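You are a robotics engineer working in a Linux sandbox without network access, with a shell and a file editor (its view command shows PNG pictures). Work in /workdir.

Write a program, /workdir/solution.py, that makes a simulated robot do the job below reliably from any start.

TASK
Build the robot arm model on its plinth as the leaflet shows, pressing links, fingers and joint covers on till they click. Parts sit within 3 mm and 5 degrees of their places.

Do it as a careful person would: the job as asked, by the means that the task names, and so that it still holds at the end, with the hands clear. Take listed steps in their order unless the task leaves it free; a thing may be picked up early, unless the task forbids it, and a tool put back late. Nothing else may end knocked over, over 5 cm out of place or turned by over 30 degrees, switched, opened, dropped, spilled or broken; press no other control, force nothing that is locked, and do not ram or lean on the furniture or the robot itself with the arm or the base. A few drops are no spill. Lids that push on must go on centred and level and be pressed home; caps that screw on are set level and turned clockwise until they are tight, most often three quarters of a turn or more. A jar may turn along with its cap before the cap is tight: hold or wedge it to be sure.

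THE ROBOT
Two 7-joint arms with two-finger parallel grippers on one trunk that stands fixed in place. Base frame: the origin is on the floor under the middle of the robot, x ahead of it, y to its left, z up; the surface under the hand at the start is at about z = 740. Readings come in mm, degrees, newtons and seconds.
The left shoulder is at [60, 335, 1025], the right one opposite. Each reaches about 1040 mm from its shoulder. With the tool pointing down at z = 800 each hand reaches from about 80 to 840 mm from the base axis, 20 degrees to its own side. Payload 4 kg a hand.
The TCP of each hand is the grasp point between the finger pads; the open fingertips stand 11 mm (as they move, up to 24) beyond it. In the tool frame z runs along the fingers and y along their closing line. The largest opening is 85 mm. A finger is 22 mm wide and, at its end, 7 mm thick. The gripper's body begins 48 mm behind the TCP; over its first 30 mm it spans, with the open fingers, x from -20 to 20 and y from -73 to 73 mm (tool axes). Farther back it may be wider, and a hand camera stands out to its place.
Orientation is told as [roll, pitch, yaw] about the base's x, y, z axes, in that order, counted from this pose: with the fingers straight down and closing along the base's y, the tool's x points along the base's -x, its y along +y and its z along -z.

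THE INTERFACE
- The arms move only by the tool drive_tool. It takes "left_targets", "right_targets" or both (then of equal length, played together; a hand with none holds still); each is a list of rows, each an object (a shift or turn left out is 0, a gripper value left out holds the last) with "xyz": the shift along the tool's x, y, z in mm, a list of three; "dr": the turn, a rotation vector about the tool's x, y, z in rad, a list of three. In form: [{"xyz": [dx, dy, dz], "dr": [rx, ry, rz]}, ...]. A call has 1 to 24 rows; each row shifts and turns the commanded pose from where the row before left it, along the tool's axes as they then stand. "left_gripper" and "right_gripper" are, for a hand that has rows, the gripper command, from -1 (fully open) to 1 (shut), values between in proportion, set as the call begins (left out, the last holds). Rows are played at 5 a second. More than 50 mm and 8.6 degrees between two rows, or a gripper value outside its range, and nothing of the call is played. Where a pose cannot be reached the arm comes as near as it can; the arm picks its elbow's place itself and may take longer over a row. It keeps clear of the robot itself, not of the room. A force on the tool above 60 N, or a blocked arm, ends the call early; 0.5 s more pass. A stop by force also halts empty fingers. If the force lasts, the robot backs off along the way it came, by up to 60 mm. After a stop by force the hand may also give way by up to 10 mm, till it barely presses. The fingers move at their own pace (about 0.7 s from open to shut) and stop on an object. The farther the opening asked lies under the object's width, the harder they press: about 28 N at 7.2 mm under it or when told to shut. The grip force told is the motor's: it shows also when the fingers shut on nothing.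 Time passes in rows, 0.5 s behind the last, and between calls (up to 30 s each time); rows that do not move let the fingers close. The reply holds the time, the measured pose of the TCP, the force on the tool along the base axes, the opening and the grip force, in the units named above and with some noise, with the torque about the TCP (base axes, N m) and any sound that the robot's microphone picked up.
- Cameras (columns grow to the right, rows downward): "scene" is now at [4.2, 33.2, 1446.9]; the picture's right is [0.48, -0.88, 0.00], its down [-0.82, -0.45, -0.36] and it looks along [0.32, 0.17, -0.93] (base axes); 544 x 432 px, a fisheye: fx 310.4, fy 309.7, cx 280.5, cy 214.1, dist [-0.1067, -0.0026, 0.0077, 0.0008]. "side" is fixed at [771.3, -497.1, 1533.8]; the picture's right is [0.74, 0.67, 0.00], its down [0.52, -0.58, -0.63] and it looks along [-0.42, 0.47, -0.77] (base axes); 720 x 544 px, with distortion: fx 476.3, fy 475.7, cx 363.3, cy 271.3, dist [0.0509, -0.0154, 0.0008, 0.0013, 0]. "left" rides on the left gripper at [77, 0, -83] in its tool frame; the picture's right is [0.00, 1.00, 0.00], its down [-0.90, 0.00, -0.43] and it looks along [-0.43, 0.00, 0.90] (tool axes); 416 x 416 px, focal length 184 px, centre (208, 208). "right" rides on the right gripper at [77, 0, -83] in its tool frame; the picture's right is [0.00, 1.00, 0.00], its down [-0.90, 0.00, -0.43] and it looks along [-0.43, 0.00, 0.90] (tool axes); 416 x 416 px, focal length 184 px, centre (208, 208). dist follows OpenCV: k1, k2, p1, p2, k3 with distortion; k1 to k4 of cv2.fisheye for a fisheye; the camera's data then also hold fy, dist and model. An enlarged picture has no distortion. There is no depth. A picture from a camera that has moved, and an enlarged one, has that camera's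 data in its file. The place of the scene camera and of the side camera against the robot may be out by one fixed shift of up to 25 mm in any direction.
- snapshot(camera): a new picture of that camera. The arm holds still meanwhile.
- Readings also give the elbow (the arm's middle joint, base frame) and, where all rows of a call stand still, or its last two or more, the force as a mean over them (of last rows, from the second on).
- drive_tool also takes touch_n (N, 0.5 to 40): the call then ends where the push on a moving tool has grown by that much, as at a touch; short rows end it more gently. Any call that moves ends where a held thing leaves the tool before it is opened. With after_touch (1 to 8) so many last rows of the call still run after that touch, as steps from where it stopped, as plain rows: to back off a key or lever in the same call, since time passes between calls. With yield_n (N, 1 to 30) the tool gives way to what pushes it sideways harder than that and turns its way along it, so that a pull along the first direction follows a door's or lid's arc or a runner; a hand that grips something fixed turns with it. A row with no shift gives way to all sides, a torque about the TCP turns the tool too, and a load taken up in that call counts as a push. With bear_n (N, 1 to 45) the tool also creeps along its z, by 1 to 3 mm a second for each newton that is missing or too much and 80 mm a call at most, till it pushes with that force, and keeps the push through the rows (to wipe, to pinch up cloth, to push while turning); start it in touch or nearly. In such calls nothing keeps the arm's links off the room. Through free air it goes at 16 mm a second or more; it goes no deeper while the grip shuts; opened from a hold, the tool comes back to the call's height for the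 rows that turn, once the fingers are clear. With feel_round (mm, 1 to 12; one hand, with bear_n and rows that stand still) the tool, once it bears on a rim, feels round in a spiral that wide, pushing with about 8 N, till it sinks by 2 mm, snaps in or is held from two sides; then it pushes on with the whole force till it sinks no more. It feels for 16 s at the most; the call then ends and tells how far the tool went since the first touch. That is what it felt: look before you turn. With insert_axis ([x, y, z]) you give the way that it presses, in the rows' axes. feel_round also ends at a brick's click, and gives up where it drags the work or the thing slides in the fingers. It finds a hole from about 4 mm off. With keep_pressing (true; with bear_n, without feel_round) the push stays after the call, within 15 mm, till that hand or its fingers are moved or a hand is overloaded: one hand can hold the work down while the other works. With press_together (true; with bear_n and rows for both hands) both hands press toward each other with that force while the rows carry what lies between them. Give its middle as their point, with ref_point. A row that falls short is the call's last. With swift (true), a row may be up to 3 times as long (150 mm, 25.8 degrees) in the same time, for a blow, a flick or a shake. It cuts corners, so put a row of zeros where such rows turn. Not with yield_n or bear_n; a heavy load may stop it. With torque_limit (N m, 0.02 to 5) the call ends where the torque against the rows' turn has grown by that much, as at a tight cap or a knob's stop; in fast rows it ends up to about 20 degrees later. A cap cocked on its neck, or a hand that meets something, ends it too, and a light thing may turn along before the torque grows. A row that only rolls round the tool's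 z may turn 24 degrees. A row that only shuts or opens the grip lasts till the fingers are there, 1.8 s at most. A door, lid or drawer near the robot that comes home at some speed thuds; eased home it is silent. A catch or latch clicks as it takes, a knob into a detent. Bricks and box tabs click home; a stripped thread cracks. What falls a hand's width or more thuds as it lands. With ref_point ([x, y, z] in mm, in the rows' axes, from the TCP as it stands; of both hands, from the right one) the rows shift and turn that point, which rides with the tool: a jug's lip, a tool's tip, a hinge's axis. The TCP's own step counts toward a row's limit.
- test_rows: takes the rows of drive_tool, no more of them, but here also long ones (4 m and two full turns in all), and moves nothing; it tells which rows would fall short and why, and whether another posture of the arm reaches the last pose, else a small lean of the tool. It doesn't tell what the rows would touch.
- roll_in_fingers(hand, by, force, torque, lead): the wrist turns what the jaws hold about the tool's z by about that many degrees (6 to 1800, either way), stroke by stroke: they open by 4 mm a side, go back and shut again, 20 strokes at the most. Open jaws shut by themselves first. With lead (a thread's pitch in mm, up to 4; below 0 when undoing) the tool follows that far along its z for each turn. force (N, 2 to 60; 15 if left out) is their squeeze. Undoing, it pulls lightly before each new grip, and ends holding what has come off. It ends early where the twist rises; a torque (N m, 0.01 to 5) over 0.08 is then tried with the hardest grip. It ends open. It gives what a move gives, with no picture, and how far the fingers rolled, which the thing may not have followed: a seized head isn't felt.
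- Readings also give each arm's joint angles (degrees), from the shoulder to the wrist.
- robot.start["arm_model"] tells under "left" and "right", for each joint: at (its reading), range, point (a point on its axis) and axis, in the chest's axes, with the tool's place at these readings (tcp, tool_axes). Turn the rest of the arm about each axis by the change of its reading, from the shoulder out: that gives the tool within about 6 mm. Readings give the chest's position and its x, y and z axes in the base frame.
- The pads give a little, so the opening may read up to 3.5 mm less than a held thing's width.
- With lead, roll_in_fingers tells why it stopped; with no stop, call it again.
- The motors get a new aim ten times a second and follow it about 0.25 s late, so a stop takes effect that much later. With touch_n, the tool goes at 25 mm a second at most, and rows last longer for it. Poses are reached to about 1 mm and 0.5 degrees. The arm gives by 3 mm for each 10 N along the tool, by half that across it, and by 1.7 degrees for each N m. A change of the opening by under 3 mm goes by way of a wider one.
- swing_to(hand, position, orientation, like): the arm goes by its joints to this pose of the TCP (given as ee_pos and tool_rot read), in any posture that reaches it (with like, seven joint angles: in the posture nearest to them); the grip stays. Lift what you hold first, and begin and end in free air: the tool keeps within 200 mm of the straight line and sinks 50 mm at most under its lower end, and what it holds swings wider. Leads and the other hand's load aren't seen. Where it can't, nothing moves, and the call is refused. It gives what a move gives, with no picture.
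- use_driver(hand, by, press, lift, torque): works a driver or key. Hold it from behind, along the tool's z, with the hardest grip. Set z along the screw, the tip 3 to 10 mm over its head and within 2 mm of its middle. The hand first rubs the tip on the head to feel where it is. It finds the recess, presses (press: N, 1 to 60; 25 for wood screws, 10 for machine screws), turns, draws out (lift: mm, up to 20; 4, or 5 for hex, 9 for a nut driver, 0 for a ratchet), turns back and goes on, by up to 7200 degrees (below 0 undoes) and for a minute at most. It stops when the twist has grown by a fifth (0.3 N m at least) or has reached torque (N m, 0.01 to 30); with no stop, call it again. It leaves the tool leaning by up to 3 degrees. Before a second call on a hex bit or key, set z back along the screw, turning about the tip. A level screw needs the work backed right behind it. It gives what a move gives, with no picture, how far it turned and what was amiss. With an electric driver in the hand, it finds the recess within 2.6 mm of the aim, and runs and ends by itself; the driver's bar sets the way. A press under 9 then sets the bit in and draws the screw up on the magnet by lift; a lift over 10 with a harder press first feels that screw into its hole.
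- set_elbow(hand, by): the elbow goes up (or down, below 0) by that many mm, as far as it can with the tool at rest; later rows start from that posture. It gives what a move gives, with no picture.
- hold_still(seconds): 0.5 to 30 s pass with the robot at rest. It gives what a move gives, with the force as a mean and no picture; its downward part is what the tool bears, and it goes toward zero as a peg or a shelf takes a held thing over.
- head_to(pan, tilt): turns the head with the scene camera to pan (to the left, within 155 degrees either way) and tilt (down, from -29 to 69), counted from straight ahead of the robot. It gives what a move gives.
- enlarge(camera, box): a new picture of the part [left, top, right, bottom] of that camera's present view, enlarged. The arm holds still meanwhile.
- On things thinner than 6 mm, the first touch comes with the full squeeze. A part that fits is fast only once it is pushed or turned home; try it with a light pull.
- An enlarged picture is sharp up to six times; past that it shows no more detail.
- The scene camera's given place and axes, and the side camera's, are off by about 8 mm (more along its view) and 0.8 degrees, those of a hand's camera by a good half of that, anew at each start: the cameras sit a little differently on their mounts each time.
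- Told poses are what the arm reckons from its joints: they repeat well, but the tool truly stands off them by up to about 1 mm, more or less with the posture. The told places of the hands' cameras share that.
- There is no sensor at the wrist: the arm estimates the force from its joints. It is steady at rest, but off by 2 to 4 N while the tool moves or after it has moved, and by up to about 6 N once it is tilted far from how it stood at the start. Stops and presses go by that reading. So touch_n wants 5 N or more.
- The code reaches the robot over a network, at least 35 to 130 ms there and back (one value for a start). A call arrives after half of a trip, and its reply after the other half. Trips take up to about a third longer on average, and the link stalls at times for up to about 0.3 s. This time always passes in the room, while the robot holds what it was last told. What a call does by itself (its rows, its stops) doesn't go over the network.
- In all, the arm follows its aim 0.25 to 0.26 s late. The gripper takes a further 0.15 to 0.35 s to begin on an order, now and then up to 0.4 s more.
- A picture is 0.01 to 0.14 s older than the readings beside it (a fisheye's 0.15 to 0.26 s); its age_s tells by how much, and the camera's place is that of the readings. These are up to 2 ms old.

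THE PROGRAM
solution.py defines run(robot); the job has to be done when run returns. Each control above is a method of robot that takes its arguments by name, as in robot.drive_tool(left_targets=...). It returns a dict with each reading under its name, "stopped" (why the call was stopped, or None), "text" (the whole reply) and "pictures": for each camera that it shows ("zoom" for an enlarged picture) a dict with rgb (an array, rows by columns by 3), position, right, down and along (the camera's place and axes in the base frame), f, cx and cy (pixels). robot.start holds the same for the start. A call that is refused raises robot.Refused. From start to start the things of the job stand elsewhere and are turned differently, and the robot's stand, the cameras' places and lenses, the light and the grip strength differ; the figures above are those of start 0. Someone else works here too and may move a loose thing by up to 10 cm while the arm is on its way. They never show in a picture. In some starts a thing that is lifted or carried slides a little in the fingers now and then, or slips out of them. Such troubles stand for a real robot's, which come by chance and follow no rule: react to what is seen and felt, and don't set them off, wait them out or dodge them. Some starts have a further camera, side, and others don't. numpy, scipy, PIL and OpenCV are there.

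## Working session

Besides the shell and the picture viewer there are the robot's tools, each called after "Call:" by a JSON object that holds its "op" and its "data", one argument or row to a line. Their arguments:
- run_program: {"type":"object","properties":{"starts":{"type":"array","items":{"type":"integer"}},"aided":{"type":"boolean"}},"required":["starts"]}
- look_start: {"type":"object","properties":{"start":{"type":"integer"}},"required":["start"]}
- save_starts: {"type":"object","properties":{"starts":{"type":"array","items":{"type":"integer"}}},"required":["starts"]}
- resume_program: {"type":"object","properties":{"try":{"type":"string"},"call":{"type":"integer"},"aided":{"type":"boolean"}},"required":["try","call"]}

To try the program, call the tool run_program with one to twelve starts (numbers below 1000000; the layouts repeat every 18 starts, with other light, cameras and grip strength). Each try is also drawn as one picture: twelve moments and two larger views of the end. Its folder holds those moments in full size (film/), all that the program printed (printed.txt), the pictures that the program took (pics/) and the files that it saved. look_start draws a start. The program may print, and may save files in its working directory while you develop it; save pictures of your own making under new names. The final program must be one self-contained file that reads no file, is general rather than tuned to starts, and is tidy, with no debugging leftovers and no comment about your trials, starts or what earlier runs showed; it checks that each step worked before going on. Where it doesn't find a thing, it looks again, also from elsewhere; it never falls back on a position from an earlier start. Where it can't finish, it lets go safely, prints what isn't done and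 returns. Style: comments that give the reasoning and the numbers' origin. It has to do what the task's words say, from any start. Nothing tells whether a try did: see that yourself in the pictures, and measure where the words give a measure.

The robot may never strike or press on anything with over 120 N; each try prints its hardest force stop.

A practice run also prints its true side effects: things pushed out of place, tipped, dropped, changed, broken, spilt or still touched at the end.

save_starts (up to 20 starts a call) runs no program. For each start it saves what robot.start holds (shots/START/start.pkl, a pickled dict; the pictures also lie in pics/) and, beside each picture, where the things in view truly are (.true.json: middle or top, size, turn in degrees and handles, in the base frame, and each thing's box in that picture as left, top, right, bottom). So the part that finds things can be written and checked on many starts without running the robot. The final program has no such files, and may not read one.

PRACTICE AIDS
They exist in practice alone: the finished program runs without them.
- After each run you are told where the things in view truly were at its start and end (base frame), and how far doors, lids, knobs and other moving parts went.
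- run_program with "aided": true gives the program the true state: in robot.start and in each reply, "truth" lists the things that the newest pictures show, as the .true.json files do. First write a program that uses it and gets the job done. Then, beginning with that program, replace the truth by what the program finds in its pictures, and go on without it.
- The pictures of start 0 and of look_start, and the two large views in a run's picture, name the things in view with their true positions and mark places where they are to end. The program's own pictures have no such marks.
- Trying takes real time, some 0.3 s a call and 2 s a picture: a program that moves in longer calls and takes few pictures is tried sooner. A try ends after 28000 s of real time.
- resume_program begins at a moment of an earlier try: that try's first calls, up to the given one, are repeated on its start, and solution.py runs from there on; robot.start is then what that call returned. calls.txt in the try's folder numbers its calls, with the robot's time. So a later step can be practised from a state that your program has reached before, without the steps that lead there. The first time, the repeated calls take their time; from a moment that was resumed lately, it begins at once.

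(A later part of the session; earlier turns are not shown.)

```bash
cd /workdir && ls && wc -l src/*.py && cat mk.sh && cat tmp/x.py
```

```text
devlib.py
lib.py
mk.sh
mont.py
pics
rect.py
replay.py
runs
shots
solution.py
src
start0
tmp
   77 src/a_head.py
  187 src/b_parts.py
  168 src/c_vision.py
   74 src/d_kin.py
   54 src/dbg.py
  140 src/e_arm.py
  170 src/f_room.py
  174 src/g_find.py
  221 src/h_look.py
  127 src/i_move.py
  271 src/j_build.py
 1663 total
#!/bin/bash
# mk.sh test.py : dev solution = src + logging + test main
cat src/[a-y]_*.py src/dbg.py $1 > solution.py
def run(robot):
    import traceback
    b=Builder(robot); last=None
    _build=b.build
    def build(step):
        _build(step)
        if step is STEPS[0] and PUSH:
            b.park(b.presser); a=b.helper; a.grip(0)
            top=apply(b.room.plinth.T@step.seat,(0,25.9,10)); G=tool_pose(top+24*Z,(0,0,180))
            b.come_near(a,G,40*Z); a.go(shift(0,0,4)@G,step=10,rest=2); f0=a.force(); b.rig.heard=''
            for d in (-8,-14,-20,-26):
                a.move(shift(0,0,d)@G,step=2,rest=2); log('POSTPUSH',a.now()[2,3]-G[2,3],a.force()-f0,b.rig.heard.split())
            a.go(shift(0,0,60)@G,step=10); b.park(a)
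    b.build=build
    try:
        for _ in range(8):
            try:
                b.work(); print('done'); return
            except Trouble as t:
                print(len(b.room.built),str(t)[:70]); log('TROUBLE',t)
                if str(t)==last and 'left the tool' not in last: return
                last=str(t); b.recover()
    except Exception:
        print(traceback.format_exc()[-400:])
PUSH=True
```

```bash
cd /workdir && cat src/a_head.py src/b_parts.py
```

```text
import itertools

import cv2
import numpy as np
from scipy.cluster.hierarchy import fcluster, linkage
from scipy.spatial import ConvexHull, cKDTree
from scipy.spatial.transform import Rotation

X, Y, Z = np.eye(3)
TOOL_DOWN = np.diag([-1.0, 1.0, -1.0])      # the tool's axes at roll = pitch = yaw = 0


class Trouble(Exception):
    """A step did not work; the caller looks again and tries anew."""


# --------------------------------------------------------------------------------------
# Poses: 4 x 4 matrices in mm
# --------------------------------------------------------------------------------------

def pose(R=np.eye(3), p=(0, 0, 0)):
    T = np.eye(4)
    T[:3, :3], T[:3, 3] = R, p
    return T


def shift(*p):
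    return pose(p=np.ravel(p))


def turn(axis, degrees):
    return pose(cv2.Rodrigues(np.asarray(axis, float) * np.radians(degrees))[0])


def inv(T):
    return pose(T[:3, :3].T, -T[:3, :3].T @ T[:3, 3])


def apply(T, points):
    return np.asarray(points, float) @ T[:3, :3].T + T[:3, 3]


def rotvec(T):
    return Rotation.from_matrix(T[:3, :3]).as_rotvec()


def from_six(d):
    """The pose made of a shift (mm) and a rotation vector (rad)."""
    return pose(cv2.Rodrigues(np.array(d[3:], float))[0], d[:3])


def to_six(T):
    return np.r_[T[:3, 3], rotvec(T)]


def apart(A, B):
    """Distance (mm) and angle (degrees) between two poses."""
    d = to_six(inv(A) @ B)
    return np.linalg.norm(d[:3]), np.degrees(np.linalg.norm(d[3:]))


def unit(v):
    return v / np.linalg.norm(v, axis=-1, keepdims=True)


def heading(T):
    return np.degrees(np.arctan2(T[1, 0], T[0, 0]))


def levelled(T, z):
    """The same place and heading, flat at that height."""
    return shift(T[0, 3], T[1, 3], z) @ turn(Z, heading(T))


def tool_pose(position, rpy):
    return pose(Rotation.from_euler("xyz", rpy, degrees=True).as_matrix() @ TOOL_DOWN, position)


# --------------------------------------------------------------------------------------
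# The kit
#
# Sizes are those of the parts, measured in enlarged pictures. A part's frame has its origin
# in the mouth of its socket, x to the model's right, y up in the finished model and z out of
# its face, so a part that lies pegs up has z up and its origin on the table.
# --------------------------------------------------------------------------------------

def circle(x, y, radius, n=48):
    a = np.arange(n) * 2 * np.pi / n
    return np.c_[x + radius * np.cos(a), y + radius * np.sin(a)]


def hull(*points):
    points = np.vstack(points)
    return points[cv2.convexHull(points.astype(np.float32), returnPoints=False)[:, 0]]


def prism(outline, z0, z1, chamfer=0.0):
    """The corners of a convex prism with chamfered ends."""
    along = unit(np.roll(outline, -1, 0) - outline)
    inward = np.c_[-along[:, 1], along[:, 0]]
    before = np.roll(inward, 1, 0)
    end = outline + chamfer * (inward + before) / (1 + np.sum(inward * before, 1))[:, None]
    rings = ((end, z0), (outline, z0 + chamfer), (outline, z1 - chamfer), (end, z1))
    return np.vstack([np.c_[ring, np.full(len(ring), z)] for ring, z in rings])


def box(x, y, z):
    return np.array(list(itertools.product(x, y, z)), float)


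def surface(piece, gap=5.0):
    """Points at most about gap mm apart over a piece, taken as a prism along z."""
    outline = hull(piece[:, :2]).astype(np.float32)
    low, high = piece.min(0), piece.max(0)
    x, y, z = (np.linspace(a, b, int((b - a) / gap) + 2) for a, b in zip(low, high))
    flat = [p for p in itertools.product(x, y) if cv2.pointPolygonTest(outline, p, False) >= 0]
    for a, b in zip(outline, np.roll(outline, -1, 0)):
        flat += list(np.linspace(a, b, int(np.linalg.norm(b - a) / gap) + 1, endpoint=False))
    return np.array([(*p, h) for p in flat for h in z[[0, -1]]])


class Kind:
    """A part's colour and shape: convex pieces, the plate first; pegs are (x, y, radius, length)."""

    def __init__(self, name, colour, outline, thick, pegs=(), more=(), foot=0.0):
        self.name, self.colour, self.thick, self.pegs = name, colour, thick, pegs
        self.solid = [prism(outline, foot, thick, min(0.7, thick - foot)), *more]
        self.pieces = self.solid + [prism(circle(x, y, r, 16), thick, thick + length)
                                    for x, y, r, length in pegs]
        self.corners = np.vstack(self.pieces)
        self.points = np.vstack([surface(piece) for piece in self.pieces])
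        self.middle = np.r_[(self.corners.min(0) + self.corners.max(0))[:2] / 2, (foot + thick) / 2]
        self.radius = np.linalg.norm((self.corners - self.middle)[:, :2], axis=1).max()

    def peg_length(self, at):
        return next(length for x, y, _, length in self.pegs if (x, y) == at)


def rounded(xs, ys, radius):
    return hull(*(circle(x, y, radius) for x in xs for y in ys))


ELBOW = (-35, 92)                       # from the shoulder, on the upper arm
WRIST = (108, 22)                       # from the elbow, on the forearm
KNUCKLES = ((-17, -35), (17, -35))      # from the wrist, on the gripper body
HOLE = (-18, 26)                        # the middle of the plinth's hole; its label is at -y
TENON = np.vstack([box((-16, 16), (-70.8, -52), (0,)), box((-12, 12), (-70.8, -52), (20,)),
                   box((-14.6, 14.6), (-72,), (1.2,)), box((-11, 11), (-72,), (18.8,))])

PLINTH = Kind("plinth", "grey", rounded((-63, 63), (-44, 44), 12), 26)
LABEL = Kind("plinth's label", "yellow", hull(box((-56, 56), (-50, -32), (0,))[:, :2]), 26, foot=26)
POST = Kind("shoulder post", "green", hull(circle(0, 0, 25.9), [(-23, -52), (23, -52)]), 20,
            [(0, 0, 10, 11)], [TENON])
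UPPER = Kind("upper arm", "blue", hull(circle(0, 0, 23.9), circle(*ELBOW, 19.9)), 16,
             [(*ELBOW, 8.5, 10), (0, 0, 7.5, 7)])
FORE = Kind("forearm", "green", hull(circle(0, 0, 19.9), circle(*WRIST, 15.9)), 14,
            [(*WRIST, 7, 9), (0, 0, 7, 7)])
BODY = Kind("gripper body", "blue", hull(circle(0, 0, 15.95), rounded((-23, 23), (-41, -29), 4)), 14,
            [(*KNUCKLES[0], 4.8, 8), (*KNUCKLES[1], 4.8, 8), (0, 0, 6, 7)])
FINGER = Kind("finger", "orange", hull(circle(0, 0, 9), circle(0, -40, 4)), 12)
LARGE, MEDIUM, SMALL = (Kind(f"{size} cover", "grey", hull(circle(0, 0, radius)), 11)
                        for size, radius in (("large", 19), ("medium", 16), ("small", 13)))
COVERS = (LARGE, MEDIUM, SMALL)
KINDS = (POST, UPPER, FORE, BODY, FINGER, *COVERS)


class Thing:
    """A part at a pose."""

    def __init__(self, kind, T=np.eye(4)):
        self.kind, self.T = kind, T

    def middle(self):
        return apply(self.T, self.kind.middle)

    def corners(self):
        return apply(self.T, self.kind.corners)

    def pieces(self):
        return [apply(self.T, piece) for piece in self.kind.pieces]

    def points(self):
        return apply(self.T, self.kind.points)


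def tip_length(opening):
    """How far the fingertips stand beyond the TCP (11 mm open, 24 mm shut; their link swings)."""
    return float(np.interp(opening, [0, 20, 40, 60, 85], [24, 24, 22.6, 19.1, 11.2]))


class Hold:
    """A way to grip a lying part: where, with the camera toward which side, leaning how far.

    The lean is about the closing line, toward the camera, so the pads stay flat on the part's
    sides. G is the tool's pose in the part's frame. The fingertips end lift mm over the part's
    back: they touch neither the table nor, later, the part that it is pressed on.
    """

    def __init__(self, kind, at, side, lean=0, width=None, lift=2.0, play=16.0, rank=0):
        frame = shift(*at, 0) @ turn(Z, side)
        if width is None:
            along, across, _ = apply(inv(frame), kind.points).T
            across = across[np.abs(along) <= 11]            # a pad is 22 mm wide
            width, frame = np.ptp(across), frame @ shift(0, (across.max() + across.min()) / 2, 0)
        self.side, self.lean, self.width, self.opening = side, lean, width, min(width + play, 85)
        self.rank = rank        # the lower, the safer
        low_corner = 11 * np.sin(np.radians(abs(lean)))
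        self.G = (frame @ shift(-lean / 6, 0, lift + low_corner) @ turn(Y, lean) @ turn(X, 180)
                  @ shift(0, 0, -tip_length(width - 2)))


def direction(v):
    return np.degrees(np.arctan2(v[1], v[0]))


# For building, a part is held at its socket, so that the push goes straight through the grip.
# The three low joints get a lean, which lifts the level arm clear of what lies on the table.
BUILD = {POST: ((0, -2), 90, 15), UPPER: ((-1, 3), direction(ELBOW), 15),
         FORE: ((4, 1), direction(WRIST), 0), BODY: ((0, -14.5), 180, 0), FINGER: ((0, -3), 90, 0),
         LARGE: ((0, 0), 90, 8), MEDIUM: ((0, 0), 90, 0), SMALL: ((0, 0), 90, 0)}


def carrying_holds(kind):
    """The holds for moving a part about the table, the upright ones first."""
    if kind is PLINTH:      # too wide for the jaws, but the wall between its hole and its back is not
        return [Hold(kind, (HOLE[0], 46), side, lean, width=20, lift=12, play=6)
                for lean in (0, -12) for side in (0, 180)]
    grips = {POST: [((0, -8), 90)],
             UPPER: [(np.multiply(ELBOW, 0.45), direction(ELBOW))],
             FORE: [(np.multiply(WRIST, 0.45), direction(WRIST))],
             BODY: [((0, -14.5), 0), ((0, -35), 90)],
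             FINGER: [((0, -8), 90), ((0, -17), 0), ((0, -8), 60), ((0, -8), 120)]}
    grips = grips.get(kind, [((0, 0), side) for side in range(0, 180, 30)])
    return [Hold(kind, at, side + back, lean, rank=rank * (kind not in COVERS))
            for lean in (0, -20, 20, -35, -48) for rank, (at, side) in enumerate(grips) for back in (0, 180)]


class Step:
    """A step of the leaflet: a part, its seat in the plinth's frame, and the step that bears it."""

    def __init__(self, kind, host=None, at=(0, 0), name=None):
        self.kind, self.host, self.name = kind, host, name or kind.name
        self.hold = Hold(kind, *BUILD[kind])
        if host is None:    # upright in the hole, its shoulders on the plinth, its peg to the label
            self.seat = shift(HOLE[0], HOLE[1] + POST.thick / 2, PLINTH.thick + 52) @ turn(X, 90)
        else:
            self.seat = host.seat @ shift(*at, host.kind.thick)
        self.way = -Z if host is None else Y        # the way it goes in, in the plinth's frame
        self.depth = 20 if host is None else host.kind.peg_length(at)
        # The rearmost part on the joint's axis is the one to brace.
        self.backing = host.host if host and host.host and at == (0, 0) else host


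def leaflet():
    post = Step(POST)
    upper = Step(UPPER, post)
    fore = Step(FORE, upper, ELBOW)
    body = Step(BODY, fore, WRIST)
    fingers = [Step(FINGER, body, at, f"{which} finger") for at, which in zip(KNUCKLES, ("inner", "outer"))]
    return [post, upper, fore, body, *fingers, Step(SMALL, body), Step(MEDIUM, fore), Step(LARGE, upper)]



STEPS = leaflet()
```

```bash
cd /workdir && cat src/c_vision.py src/d_kin.py
```

```text
# --------------------------------------------------------------------------------------
# Measuring: a known shape is fitted to the edges in pictures
# --------------------------------------------------------------------------------------

class View:
    """A picture without distortion, and the camera's pose (x right, y down, z along)."""

    def __init__(self, picture, mount_error=np.eye(4), hidden=()):
        axes = np.array([picture["right"], picture["down"], picture["along"]]).T
        self.told = pose(Rotation.from_matrix(axes).as_matrix(), picture["position"])
        self.T = self.told @ mount_error
        self.rgb = np.asarray(picture["rgb"], np.float32)
        self.f = picture["f"]
        self.centre = np.array([picture["cx"], picture["cy"]]) - 0.5    # in array indices
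        self.size = np.array(self.rgb.shape[1::-1])
        self.hidden = list(hidden)      # convex pieces (base frame) that cover part of the view

    def project(self, points, T=None):
        v = apply(inv(self.T if T is None else T), points)
        return self.centre + self.f * v[..., :2] / np.maximum(v[..., 2:], 1.0)

    def rays(self, pixels):
        flat = (np.asarray(pixels, float) - self.centre) / self.f
        return np.concatenate([flat, np.ones_like(flat[..., :1])], -1) @ self.T[:3, :3].T

    def on_level(self, pixels, z):
        rays = self.rays(pixels)
        return self.T[:3, 3] + rays * (z - self.T[2, 3]) / rays[..., 2:]

    def scale(self, point):
        """Pixels to a millimetre at that point."""
        return self.f / max(apply(inv(self.T), point)[2], 1.0)

    def sample(self, pixels):
        pixels = pixels.astype(np.float32)
        return cv2.remap(self.rgb, pixels[..., 0], pixels[..., 1], cv2.INTER_LINEAR)

    def mask(self, pieces, margin=0):
        mask = np.zeros(self.rgb.shape[:2], np.uint8)
        for piece in pieces:
            depth = apply(inv(self.T), piece)[:, 2] - 15        # what is nearer than that is cut off
            front, back = piece[depth > 0, None], piece[depth <= 0]
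            if not len(front):
                continue
            share = depth[depth > 0, None] / (depth[depth > 0, None] - depth[depth <= 0])
            cut = np.concatenate([front, front + share[..., None] * (back - front)], 1).reshape(-1, 3)
            corners = cv2.convexHull(np.round(np.clip(self.project(cut), -1e6, 1e6)).astype(np.int32))
            cv2.fillConvexPoly(mask, corners, 1)
            if margin:
                cv2.polylines(mask, [corners], True, 1, 2 * margin + 1)
        return mask


def likeness(rgb, colour):
    """0 to 1: how much a pixel has that colour. Ratios of channels hold in shadow too."""
    r, g, b = np.moveaxis(rgb, -1, 0)
    lead = {"green": g - np.maximum(r, 0.8 * b + 0.2 * r),
            "blue": b - np.maximum(r, 0.7 * g + 0.3 * r),
            "orange": np.minimum(r - b, 2 * (r - g)) * 0.6,
            "yellow": np.minimum(np.minimum(r, g) - b, 2 * g - r - b + 10)}[colour]
    return np.clip((lead / (rgb.max(-1) + 12) - 0.08) / 0.17, 0, 1)


def rim_points(view, T, kind, around=()):
    """Points (in the part's frame) on its outline in the view, and the outward normals there."""
    points, normals = [], []
    for piece in kind.solid:
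        pixels = view.project(apply(T, piece))
        ring = cv2.convexHull(pixels.astype(np.float32), returnPoints=False)[:, 0]
        a, b = ring, np.roll(ring, -1)
        side = pixels[b] - pixels[a]
        length = np.linalg.norm(side, axis=1) + 1e-9
        ends = np.cumsum(length)
        spots = np.arange(1, ends[-1], np.clip(ends[-1] / 150, 2, 6))
        k = np.searchsorted(ends, spots)
        share = (1 - (ends[k] - spots) / length[k])[:, None]
        point = piece[a[k]] * (1 - share) + piece[b[k]] * share
        normal = (side / length[:, None])[k] @ np.array([[0, -1], [1, 0]])
        others = [apply(T, other) for other in kind.pieces if other is not piece]
        covered = view.mask([*others, *around, *view.hidden], 3)
        covered[:4], covered[-4:], covered[:, :4], covered[:, -4:] = 1, 1, 1, 1
        u = np.clip(np.round(view.project(apply(T, point))), 0, view.size - 1).astype(int)
        seen = covered[u[:, 1], u[:, 0]] == 0
        points.append(point[seen])
        normals.append(normal[seen])
    return np.vstack(points), np.vstack(normals)


def find_edges(view, pixels, normals, colour, reach):
    """How far (px) along each normal the part really ends; NaN where no such edge is in reach."""
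    step, depth = 0.5, 7        # each side of an edge is averaged over 7 steps of half a pixel
    s = np.arange(-round(reach / step) - depth, round(reach / step) + depth + 1) * step
    line = pixels[:, None] + s[None, :, None] * normals[:, None]
    across = (normals @ np.array([[0, 1], [-1, 0]]))[:, None]
    rgb = np.mean([view.sample(line + k * across) for k in (-1.5, 0, 1.5)], 0)
    inside = -np.log(rgb.max(-1) + 10) if colour == "grey" else likeness(rgb, colour)
    total = np.cumsum(inside, 1) / depth
    fall = 2 * total[:, depth:-depth] - total[:, :-2 * depth] - total[:, 2 * depth:]
    rows = np.arange(len(pixels))
    best = np.argmax(fall - 0.25 * np.abs(s[depth:-depth]) / max(reach, 3), 1)
    clear = fall[rows, best] > (0.2 if colour == "grey" else 0.35)
    # The colour ratio tells which edge it is, the steepest change next to it tells where.
    slope = np.linalg.norm(rgb[:, 2:] - rgb[:, :-2], axis=2)
    near = best[:, None] + depth - 1 + np.arange(-4, 5)
    peak = near[rows, np.argmax(slope[rows[:, None], near], 1)]
    before, at, after = (slope[rows, peak + k] for k in (-1, 0, 1))
    fine = np.clip(0.5 * (before - after) / np.minimum(before - 2 * at + after, -1e-6), -1, 1)
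    found = s[peak + 1] + fine * step
    spot = pixels + found[:, None] * normals
    clear &= np.all((spot > 2) & (spot < view.size - 3), 1)
    return np.where(clear, found, np.nan)


def match(view, T, kind, reach_mm, around=()):
    """Rim points with the edge pixels found for them, and how many points were tried."""
    points, normals = rim_points(view, T, kind, around)
    if not len(points):
        return points, normals, normals, 0
    pixels = view.project(apply(T, points))
    reach = max(2.0, reach_mm * view.scale(apply(T, kind.middle)))
    off = find_edges(view, pixels, normals, kind.colour, reach)
    ok = np.isfinite(off)
    return points[ok], normals[ok], (pixels + off[:, None] * normals)[ok], len(points)


def solve_robustly(misses, d, spread, cut):
    """Gauss-Newton on misses(d) in px, with Tukey's weights; d has the given prior spread."""
    nudge = np.diag(spread) * 1e-3
    for _ in range(4):
        miss = misses(d)
        J = np.array([misses(d + n) - miss for n in nudge]).T * 1e3
        weight = np.clip(1 - (miss / cut) ** 2, 0, 1) ** 2 / (0.5 * cut) ** 2
        normal = J.T @ (J * weight[:, None]) + np.eye(len(d))
        d = d - spread * np.linalg.solve(normal, J.T @ (weight * miss) + d / spread)
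    return d


def spread_of(shifts, turns):
    return np.r_[np.broadcast_to(shifts, 3), np.radians(np.broadcast_to(turns, 3))]


def fit(parts, guess, views, spread, reach=5.0, around=(), prior=None):
    """The pose of a rigid group of parts, and the share of its visible rim that lies on an edge.

    spread tells how far the pose may be from the prior (else the guess), along and about the
    group's own axes; around are other pieces, over which the rim is not used.
    """
    prior = guess if prior is None else prior
    d = to_six(inv(prior) @ guess)
    scale = max(view.scale(apply(guess, parts[-1].middle())) for view in views)
    for mm in [*np.geomspace(reach, 0.6, 5), 0.5]:
        T, found = prior @ from_six(d), []
        for view, part in itertools.product(views, parts):
            others = [apply(T, piece) for other in parts if other is not part for piece in other.pieces()]
            points, *rest = match(view, T @ part.T, part.kind, mm, [*around, *others])
            found.append((view, apply(part.T, points), *rest))
        if sum(len(m[1]) for m in found) < 12:
            return guess, 0.0

        def misses(d):
            T = prior @ from_six(d)
            return np.concatenate([np.sum((view.project(apply(T, points)) - edges) * normals, 1)
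                                   for view, points, normals, edges, _ in found])

        d = solve_robustly(misses, d, spread, max(1.2, 1.3 * mm * scale * min(1, mm)))
    close = np.abs(misses(d)) < max(0.8, 0.25 * scale)
    return prior @ from_six(d), close.sum() / max(sum(m[4] for m in found), 40)

# --------------------------------------------------------------------------------------
# The arms' kinematics
# --------------------------------------------------------------------------------------

class Chain:
    """One arm's joints, from robot.start["arm_model"]."""

    MARGIN = np.array([15, 8, 15, 5, 20, 8, 14])   # degrees kept from the joints' ends

    def __init__(self, model, chest):
        self.at = np.array(model["at"])
        self.range = np.array(model["range"])
        self.points = apply(chest, model["point"])
        self.axes = unit(np.array(model["axis"]) @ chest[:3, :3].T)
        self.tool = chest @ pose(Rotation.from_matrix(np.array(model["tool_axes"]).T).as_matrix(),
                                 model["tcp"])
        self.shoulder = self.points[1]
        self.side = np.sign(self.shoulder[1])
        self.wrist = apply(inv(self.tool), self.points[5])
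        self.span = np.linalg.norm(self.points[[3, 5]] - self.points[[1, 3]], axis=1)

    def forward(self, q):
        """The tool's pose, and a point on each joint's axis and that axis."""
        R, t = np.eye(3), np.zeros(3)
        points, axes = np.empty((7, 3)), np.empty((7, 3))
        for j, angle in enumerate(np.radians(q - self.at)):
            points[j], axes[j] = R @ self.points[j] + t, R @ self.axes[j]
            R = R @ cv2.Rodrigues(self.axes[j] * angle)[0]
            t = points[j] - R @ self.points[j]
        return pose(R, t) @ self.tool, points, axes

    def refine(self, goal, q):
        """Newton steps from q to the goal; joint 3, which sets the elbow, stays."""
        q, free = np.array(q, float), [0, 1, 3, 4, 5, 6]
        for _ in range(30):
            T, points, axes = self.forward(q)
            error = np.r_[(goal[:3, 3] - T[:3, 3]) / 300, rotvec(goal @ inv(T))]
            if np.abs(error).max() < 1e-3:
                return q
            J = np.hstack([np.cross(axes, T[:3, 3] - points) / 300, axes]).T[:, free]
            step = np.degrees(J.T @ np.linalg.solve(J @ J.T + 1e-3 * np.eye(6), error))
            q[free] += step * min(1, 30 / np.abs(step).max())
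        return None

    def within(self, q, share=1.0):
        """Whether the joints keep that share of their margins."""
        margin = share * self.MARGIN
        return bool(np.all((q > self.range[:, 0] + margin) & (q < self.range[:, 1] - margin)))

    def solve(self, goal):
        """Joint angles for the pose with the elbow high and outward, or None.

        The wrist is bent the way it is at the start, so no move has to pass its straight posture.
        """
        to_wrist = apply(goal, self.wrist) - self.shoulder
        upper, lower = self.span
        bend = (to_wrist @ to_wrist - upper ** 2 - lower ** 2) / (2 * upper * lower)
        if not np.cos(np.radians(self.range[3, 1] - self.MARGIN[3])) < bend < np.cos(np.radians(25)):
            return None
        bearing = -self.side * np.degrees(np.arctan2(to_wrist[1], to_wrist[0]))
        for elbow in (-45, -62, -20, -78, 5):
            q = np.array([bearing + elbow / 2, 45, elbow, np.degrees(np.arccos(bend)), 20, 60, 0])
            T, _, axes = self.forward(q)
            q[6] += np.degrees(rotvec(goal @ inv(T)) @ axes[6])
            q = self.refine(goal, q)
            if q is None:
                continue
            if q[5] < 0:
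                q = np.r_[q[:4], q[4] + 180, -q[5], q[6] + 180]
            q = (q + 180) % 360 - 180
            if q[5] > 18 and self.within(q):
                return q
        return None
```

```bash
cd /workdir && cat src/e_arm.py src/f_room.py
```

```text
# --------------------------------------------------------------------------------------
# Moving an arm and using its camera
# --------------------------------------------------------------------------------------

def finger_boxes(opening):
    """Boxes (x, y and z ranges in the tool frame) round the pads, then round the links behind them."""
    tip, half = tip_length(opening), opening / 2
    one = np.array([((-11, 11), (half, half + 7.5), (tip - 38, tip)),
                    ((-11, 11), (half + 7, half + 15), (tip - 50, tip - 14)),
                    ((-20, 20), (half - 4, half + 15), (-48, tip - 38)),
                    ((-14, 14), (half + 15, half + 33), (-48, tip - 44)),
                    ((-20, 20), (0, 73), (-78, -48))])
    other = one.copy()
    other[:, 1] = -one[:, 1, ::-1]
    return np.stack([one, other], 1).reshape(-1, 3, 2)


# The rest of the hand, as seen in pictures: the gripper's housing, the camera, the wrist's visor.
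HAND = np.array([((-62, 40), (-45, 45), (-145, -70)),
                 ((0, 93), (-16, 16), (-110, -68)),
                 ((0, 88), (-47, 47), (-195, -145))], float)
LIMBS = np.array([46, 52, 55])      # radii of the wrist, the forearm and the upper arm


class Arm:
    def __init__(self, rig, name):
        self.rig, self.name = rig, name
        start = rig.robot.start
        self.chain = Chain(start["arm_model"][name],
                           pose(np.array(start["chest axes"]).T, start["chest position"]))
        self.aim = self.now()           # the commanded pose, which the rows count from
        self.lens = View(start["pictures"][name])
        self.mount = inv(self.now()) @ self.lens.told
        self.mount_error = np.eye(4)
        self.load = None                # the part it holds, as a Thing in the tool frame
        self.hold = None                # and how it holds it

    def read(self, what):
        return np.array(self.rig.reading[f"{self.name}_{what}"], float)

    def now(self):
        return tool_pose(self.read("ee_pos"), self.read("tool_rot"))

    def joints(self):
        return self.read("joint angles")

    def force(self):
        return self.read("force")

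    def opening(self):
        return float(self.read("grip_width"))

    def camera(self):
        """The camera's pose in the tool frame."""
        return self.mount @ self.mount_error

    def drive(self, rows, opening=None, **options):
        if opening is not None:
            options[f"{self.name}_gripper"] = float(1 - 2 * np.clip(opening, 0, 85) / 85)
        return self.rig.call("drive_tool", **{f"{self.name}_targets": rows}, **options)

    def move(self, *goals, step=40.0, rest=0, opening=None, **options):
        """Straight lines through the goals, step mm a row. Returns why it stopped, or None."""
        poses = [self.aim]
        for goal in goals:
            start = poses[-1]
            d = to_six(inv(start) @ goal)
            n = max(1, int(np.ceil(np.linalg.norm(d[:3]) / step)), int(np.ceil(apart(start, goal)[1] / 8)))
            poses += [start @ from_six(d * k / n) for k in range(1, n + 1)]
        poses += [poses[-1]] * rest
        rows = [to_six(inv(a) @ b) for a, b in zip(poses, poses[1:])]
        rows = [{"xyz": d[:3].tolist(), "dr": d[3:].tolist()} for d in rows]
        for k in range(0, len(rows), 24):
            reply = self.drive(rows[k:k + 24], opening, **options)
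            self.aim = poses[min(k + 24, len(rows))]
            if reply["stopped"] or "out of reach" in reply["text"]:
                self.aim = self.now()
                return reply["stopped"] or "out of reach"
        return None

    def go(self, *goals, **options):
        """A move through free air, where any stop is trouble."""
        stop = self.move(*goals, **options)
        if stop:
            raise Trouble(f"{self.name} arm: {stop}")

    def settle(self, goal, within=0.35, step=40.0):
        """Goes to the goal and takes out what the joints' friction leaves over."""
        self.go(goal, rest=2, step=step)
        for _ in range(4):
            distance, angle = apart(self.now(), goal)
            if distance < within and angle < within:
                break
            self.go(self.aim @ inv(self.now()) @ goal, rest=2)

    def grip(self, opening):
        self.move(self.aim, opening=opening)

    def swing(self, goal, q):
        rpy = Rotation.from_matrix(goal[:3, :3] @ TOOL_DOWN).as_euler("xyz", degrees=True)
        try:
            reply = self.rig.call("swing_to", hand=self.name, position=goal[:3, 3].tolist(),
                                  orientation=rpy.tolist(), like=np.asarray(q).tolist())
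        except self.rig.robot.Refused as refusal:
            raise Trouble(f"{self.name} arm: {refusal}") from None
        self.aim = self.now() if reply["stopped"] else goal
        if reply["stopped"]:
            raise Trouble(f"{self.name} arm: {reply['stopped']}")

    def view(self, points=None, margin=8.0):
        """A picture: the whole view, or enlarged round these points and so many mm more."""
        if points is None:
            picture = self.rig.call("snapshot", camera=self.name)["pictures"][self.name]
        else:
            T, full = self.now() @ self.camera(), self.lens.size[0]
            pixels = np.clip(self.lens.project(points, T), 0, full)
            low, high = pixels.min(0), pixels.max(0)
            room = margin * self.lens.f / max(apply(inv(T), points)[:, 2].mean(), 50)
            half = np.clip((high - low).max() / 2 + room, full / 12, full / 2)      # six times at most
            centre = np.clip((low + high) / 2, half, full - half)
            window = np.r_[centre - half, centre + half].tolist()
            picture = self.rig.call("enlarge", camera=self.name, box=window)["pictures"]["zoom"]
        hidden = [apply(self.now(), box(*ranges)) for ranges in finger_boxes(self.opening())]
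        return View(picture, self.mount_error, hidden)


class Rig:
    """The robot with its latest readings."""

    def __init__(self, robot):
        self.robot, self.reading, self.heard = robot, dict(robot.start), ""
        self.left, self.right = Arm(self, "left"), Arm(self, "right")

    def call(self, control, **arguments):
        reply = getattr(self.robot, control)(**arguments)
        self.reading.update(reply)
        self.heard += " " + str(reply.get("heard") or "")
        return reply



# --------------------------------------------------------------------------------------
# The room: what is where, and ways for an arm that touch nothing
# --------------------------------------------------------------------------------------

class Room:
    def __init__(self):
        self.level = 740.0          # the table's height as the task gives it; measured later
        self.outline = None         # the table's top
        self.tall = []              # the corners of tall things that are no part of the kit
        self.low = []               # and of low ones
        self.loose = []             # the parts that lie about
        self.plinth = None
        self.built = []             # the steps that are done

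    def placed(self, step):
        return Thing(step.kind, self.plinth.T @ step.seat)

    def model(self):
        return [self.plinth, *map(self.placed, self.built)] if self.plinth else []

    def things(self, but=()):
        return [thing for thing in self.loose + self.model() if thing not in but]

    def pieces(self, but=()):
        return [piece for thing in self.things(but) for piece in thing.pieces()]

    def points(self, but=()):
        return np.vstack([np.zeros((1, 3)), *(thing.points() for thing in self.things(but)),
                          *map(skin, self.tall + self.low)])

    def inside(self, point):
        """How far a point is from the table's edge; below 0 it is off the table."""
        return cv2.pointPolygonTest(self.outline, (float(point[0]), float(point[1])), True)


def skin(corners, gap=12.0):
    """Points at most about gap mm apart over the convex hull of the corners."""
    points = []
    for a, b, c in corners[ConvexHull(corners).simplices]:
        n = int(np.linalg.norm([a - b, b - c, c - a], axis=1).max() / gap) + 1
        i, j = np.triu_indices(n + 1)
        points.append(a + np.outer(i, b - a) / n + np.outer(n - j, c - a) / n)
    points = np.vstack(points)
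    return points[np.unique(np.round(points / (0.7 * gap)), axis=0, return_index=True)[1]]


def to_segment(points, a, b):
    along = np.clip((points - a) @ (b - a) / ((b - a) @ (b - a)), 0, 1)
    return np.linalg.norm(points - a - along[:, None] * (b - a), axis=1)


def limbs(chain, q):
    """The tool's pose, and the ends and the radius of each limb."""
    T, joints, _ = chain.forward(q)
    ends = [apply(T, (0, 0, -185)), joints[5], joints[3], joints[1]]
    return T, list(zip(ends, ends[1:], LIMBS))


def balls(arm, q):
    """Balls (x, y, z, radius) that together hold an arm at these joint angles, with its load."""
    T, parts = limbs(arm.chain, q)
    found = [np.c_[np.linspace(a, b, 12), np.full(12, radius + 3)] for a, b, radius in parts]
    for ranges in np.vstack([finger_boxes(arm.opening()), HAND]):
        grid = box(*(np.linspace(a, b, int((b - a) / 22) + 2) for a, b in ranges))
        found.append(np.c_[apply(T, grid), np.full(len(grid), 3)])
    if arm.load:
        points = apply(T, arm.load.points()[::3])
        found.append(np.c_[points, np.zeros(len(points))])
    return np.vstack(found)


class Space:
    """The free space for one arm, as things stand now."""

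    def __init__(self, room, arm, but=(), more=(), alone=False):
        """Leaves out the things in but, adds those in more; if alone, the other arm is left out."""
        self.room, self.arm, self.chain = room, arm, arm.chain
        points = np.vstack([room.points(but), *(thing.points() for thing in more)])
        self.balls = np.c_[points, np.zeros(len(points))]
        if not alone:
            other = arm.rig.left if arm is arm.rig.right else arm.rig.right
            self.balls = np.vstack([self.balls, balls(other, other.joints())])
        self.tree = cKDTree(self.balls[:, :3])

    def gap(self, q, opening, load=None, at_table=False):
        """The least distance (mm) from the arm to anything; at_table, the table is no
        obstacle to the pads, nor to the rest of the hand while that stays 4 mm over it."""
        T, parts = limbs(self.chain, q)
        points, radii = self.balls[:, :3], self.balls[:, 3]
        boxes = np.vstack([finger_boxes(opening), HAND])
        local = apply(inv(T), points)
        near = np.linalg.norm(local - (0, 0, -80), axis=1) < 260
        outside = np.abs(local[near, None] - boxes.mean(2)) - np.ptp(boxes, axis=2) / 2
        gaps = [100.0, *(np.linalg.norm(np.maximum(outside, 0), axis=2).min(1) - radii[near])]
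        lowest = T[2, 3] + (boxes * T[2, :3, None]).min(2).sum(1)
        heights = lowest - self.room.level
        gaps += list(heights[2:][heights[2:] < 4] - 4 if at_table else heights)
        for a, b, radius in parts:
            gaps += [np.min(to_segment(points, a, b) - radii) - radius,
                     min(a[2], b[2]) - radius - self.room.level]
        if load:
            held = apply(T @ load.T, load.kind.points[::3])
            distance, nearest = self.tree.query(held)
            gaps += [np.min(distance - radii[nearest]), held[:, 2].min() - self.room.level]
        return min(gaps)

    def reach(self, goal, opening, least, **options):
        """Joint angles for the pose if the arm keeps that far from everything there, else None."""
        q = self.chain.solve(goal)
        return q if q is not None and self.gap(q, opening, **options) >= least else None

    def free(self, a, b, least):
        """Whether the straight way between two postures keeps that gap, and a load over the table."""
        lever = np.array([950, 950, 650, 700, 400, 400, 150])       # mm from each axis, at most
        length, load = np.abs(np.radians(b - a)) @ lever, self.arm.load
        edge = [self.room.inside(self.chain.forward(q)[0][:3, 3]) for q in (a, b)] if load else []
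        done = 0.0
        while done < length:
            q = a + (b - a) * done / length
            gap = self.gap(q, self.arm.opening(), load)
            if gap < least:
                return False
            if load and self.room.inside(self.chain.forward(q)[0][:3, 3]) < min(*edge, 60) - 10:
                return False
            done += gap - least + 10
        return True

    def route(self, end):
        """Postures that lead to the end: straight if that is free, else up and over."""
        start = self.arm.joints()
        least = min(18, *(self.gap(q, self.arm.opening(), self.arm.load) - 3 for q in (start, end)))

        def ways_out(q):
            T = self.chain.forward(q)[0]
            yield q
            for up, back in ((50, 0), (50, 60), (130, 0), (130, 90), (230, 40)):
                k = self.chain.refine(shift(0, 0, up) @ T @ shift(0, 0, -back), q)
                if k is not None and self.chain.within(k) and self.free(q, k, least):
                    yield k

        if self.free(start, end, least):
            return [end]
        pairs = sorted(itertools.product(enumerate(ways_out(start)), enumerate(ways_out(end))),
                       key=lambda pair: pair[0][0] + pair[1][0])
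        for (i, a), (j, b) in pairs[1:]:
            if self.free(a, b, least):
                return [a] * (i > 0) + [b] * (j > 0) + [end]
        for y in (150, 300, 0):
            via = self.chain.solve(tool_pose((420, y * self.chain.side, self.room.level + 320), (0, 0, 180)))
            for (i, a), (j, b) in pairs if via is not None else ():
                for via[6] in (a[6], b[6], (a[6] + b[6]) / 2):
                    if self.free(a, via, least) and self.free(via, b, least):
                        return [a] * (i > 0) + [via] + [b] * (j > 0) + [end]
        raise Trouble(f"no free way for the {self.arm.name} arm")

    def travel(self, goal, q=None):
        """Brings the tool to the goal through free air."""
        q = self.chain.solve(goal) if q is None else q
        if q is None:
            raise Trouble(f"a pose is out of the {self.arm.name} arm's reach")
        here = self.arm.joints()
        for there in self.route(q):
            # In short swings the robot has no cause to leave the way that was checked.
            n = int(np.abs(there - here)[:6].max() / 50) + 1
            for k in np.linspace(here, there, n + 1)[1:]:
                self.arm.swing(self.chain.forward(k)[0], k)
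            here = there
        self.arm.aim = self.chain.forward(q)[0]
```

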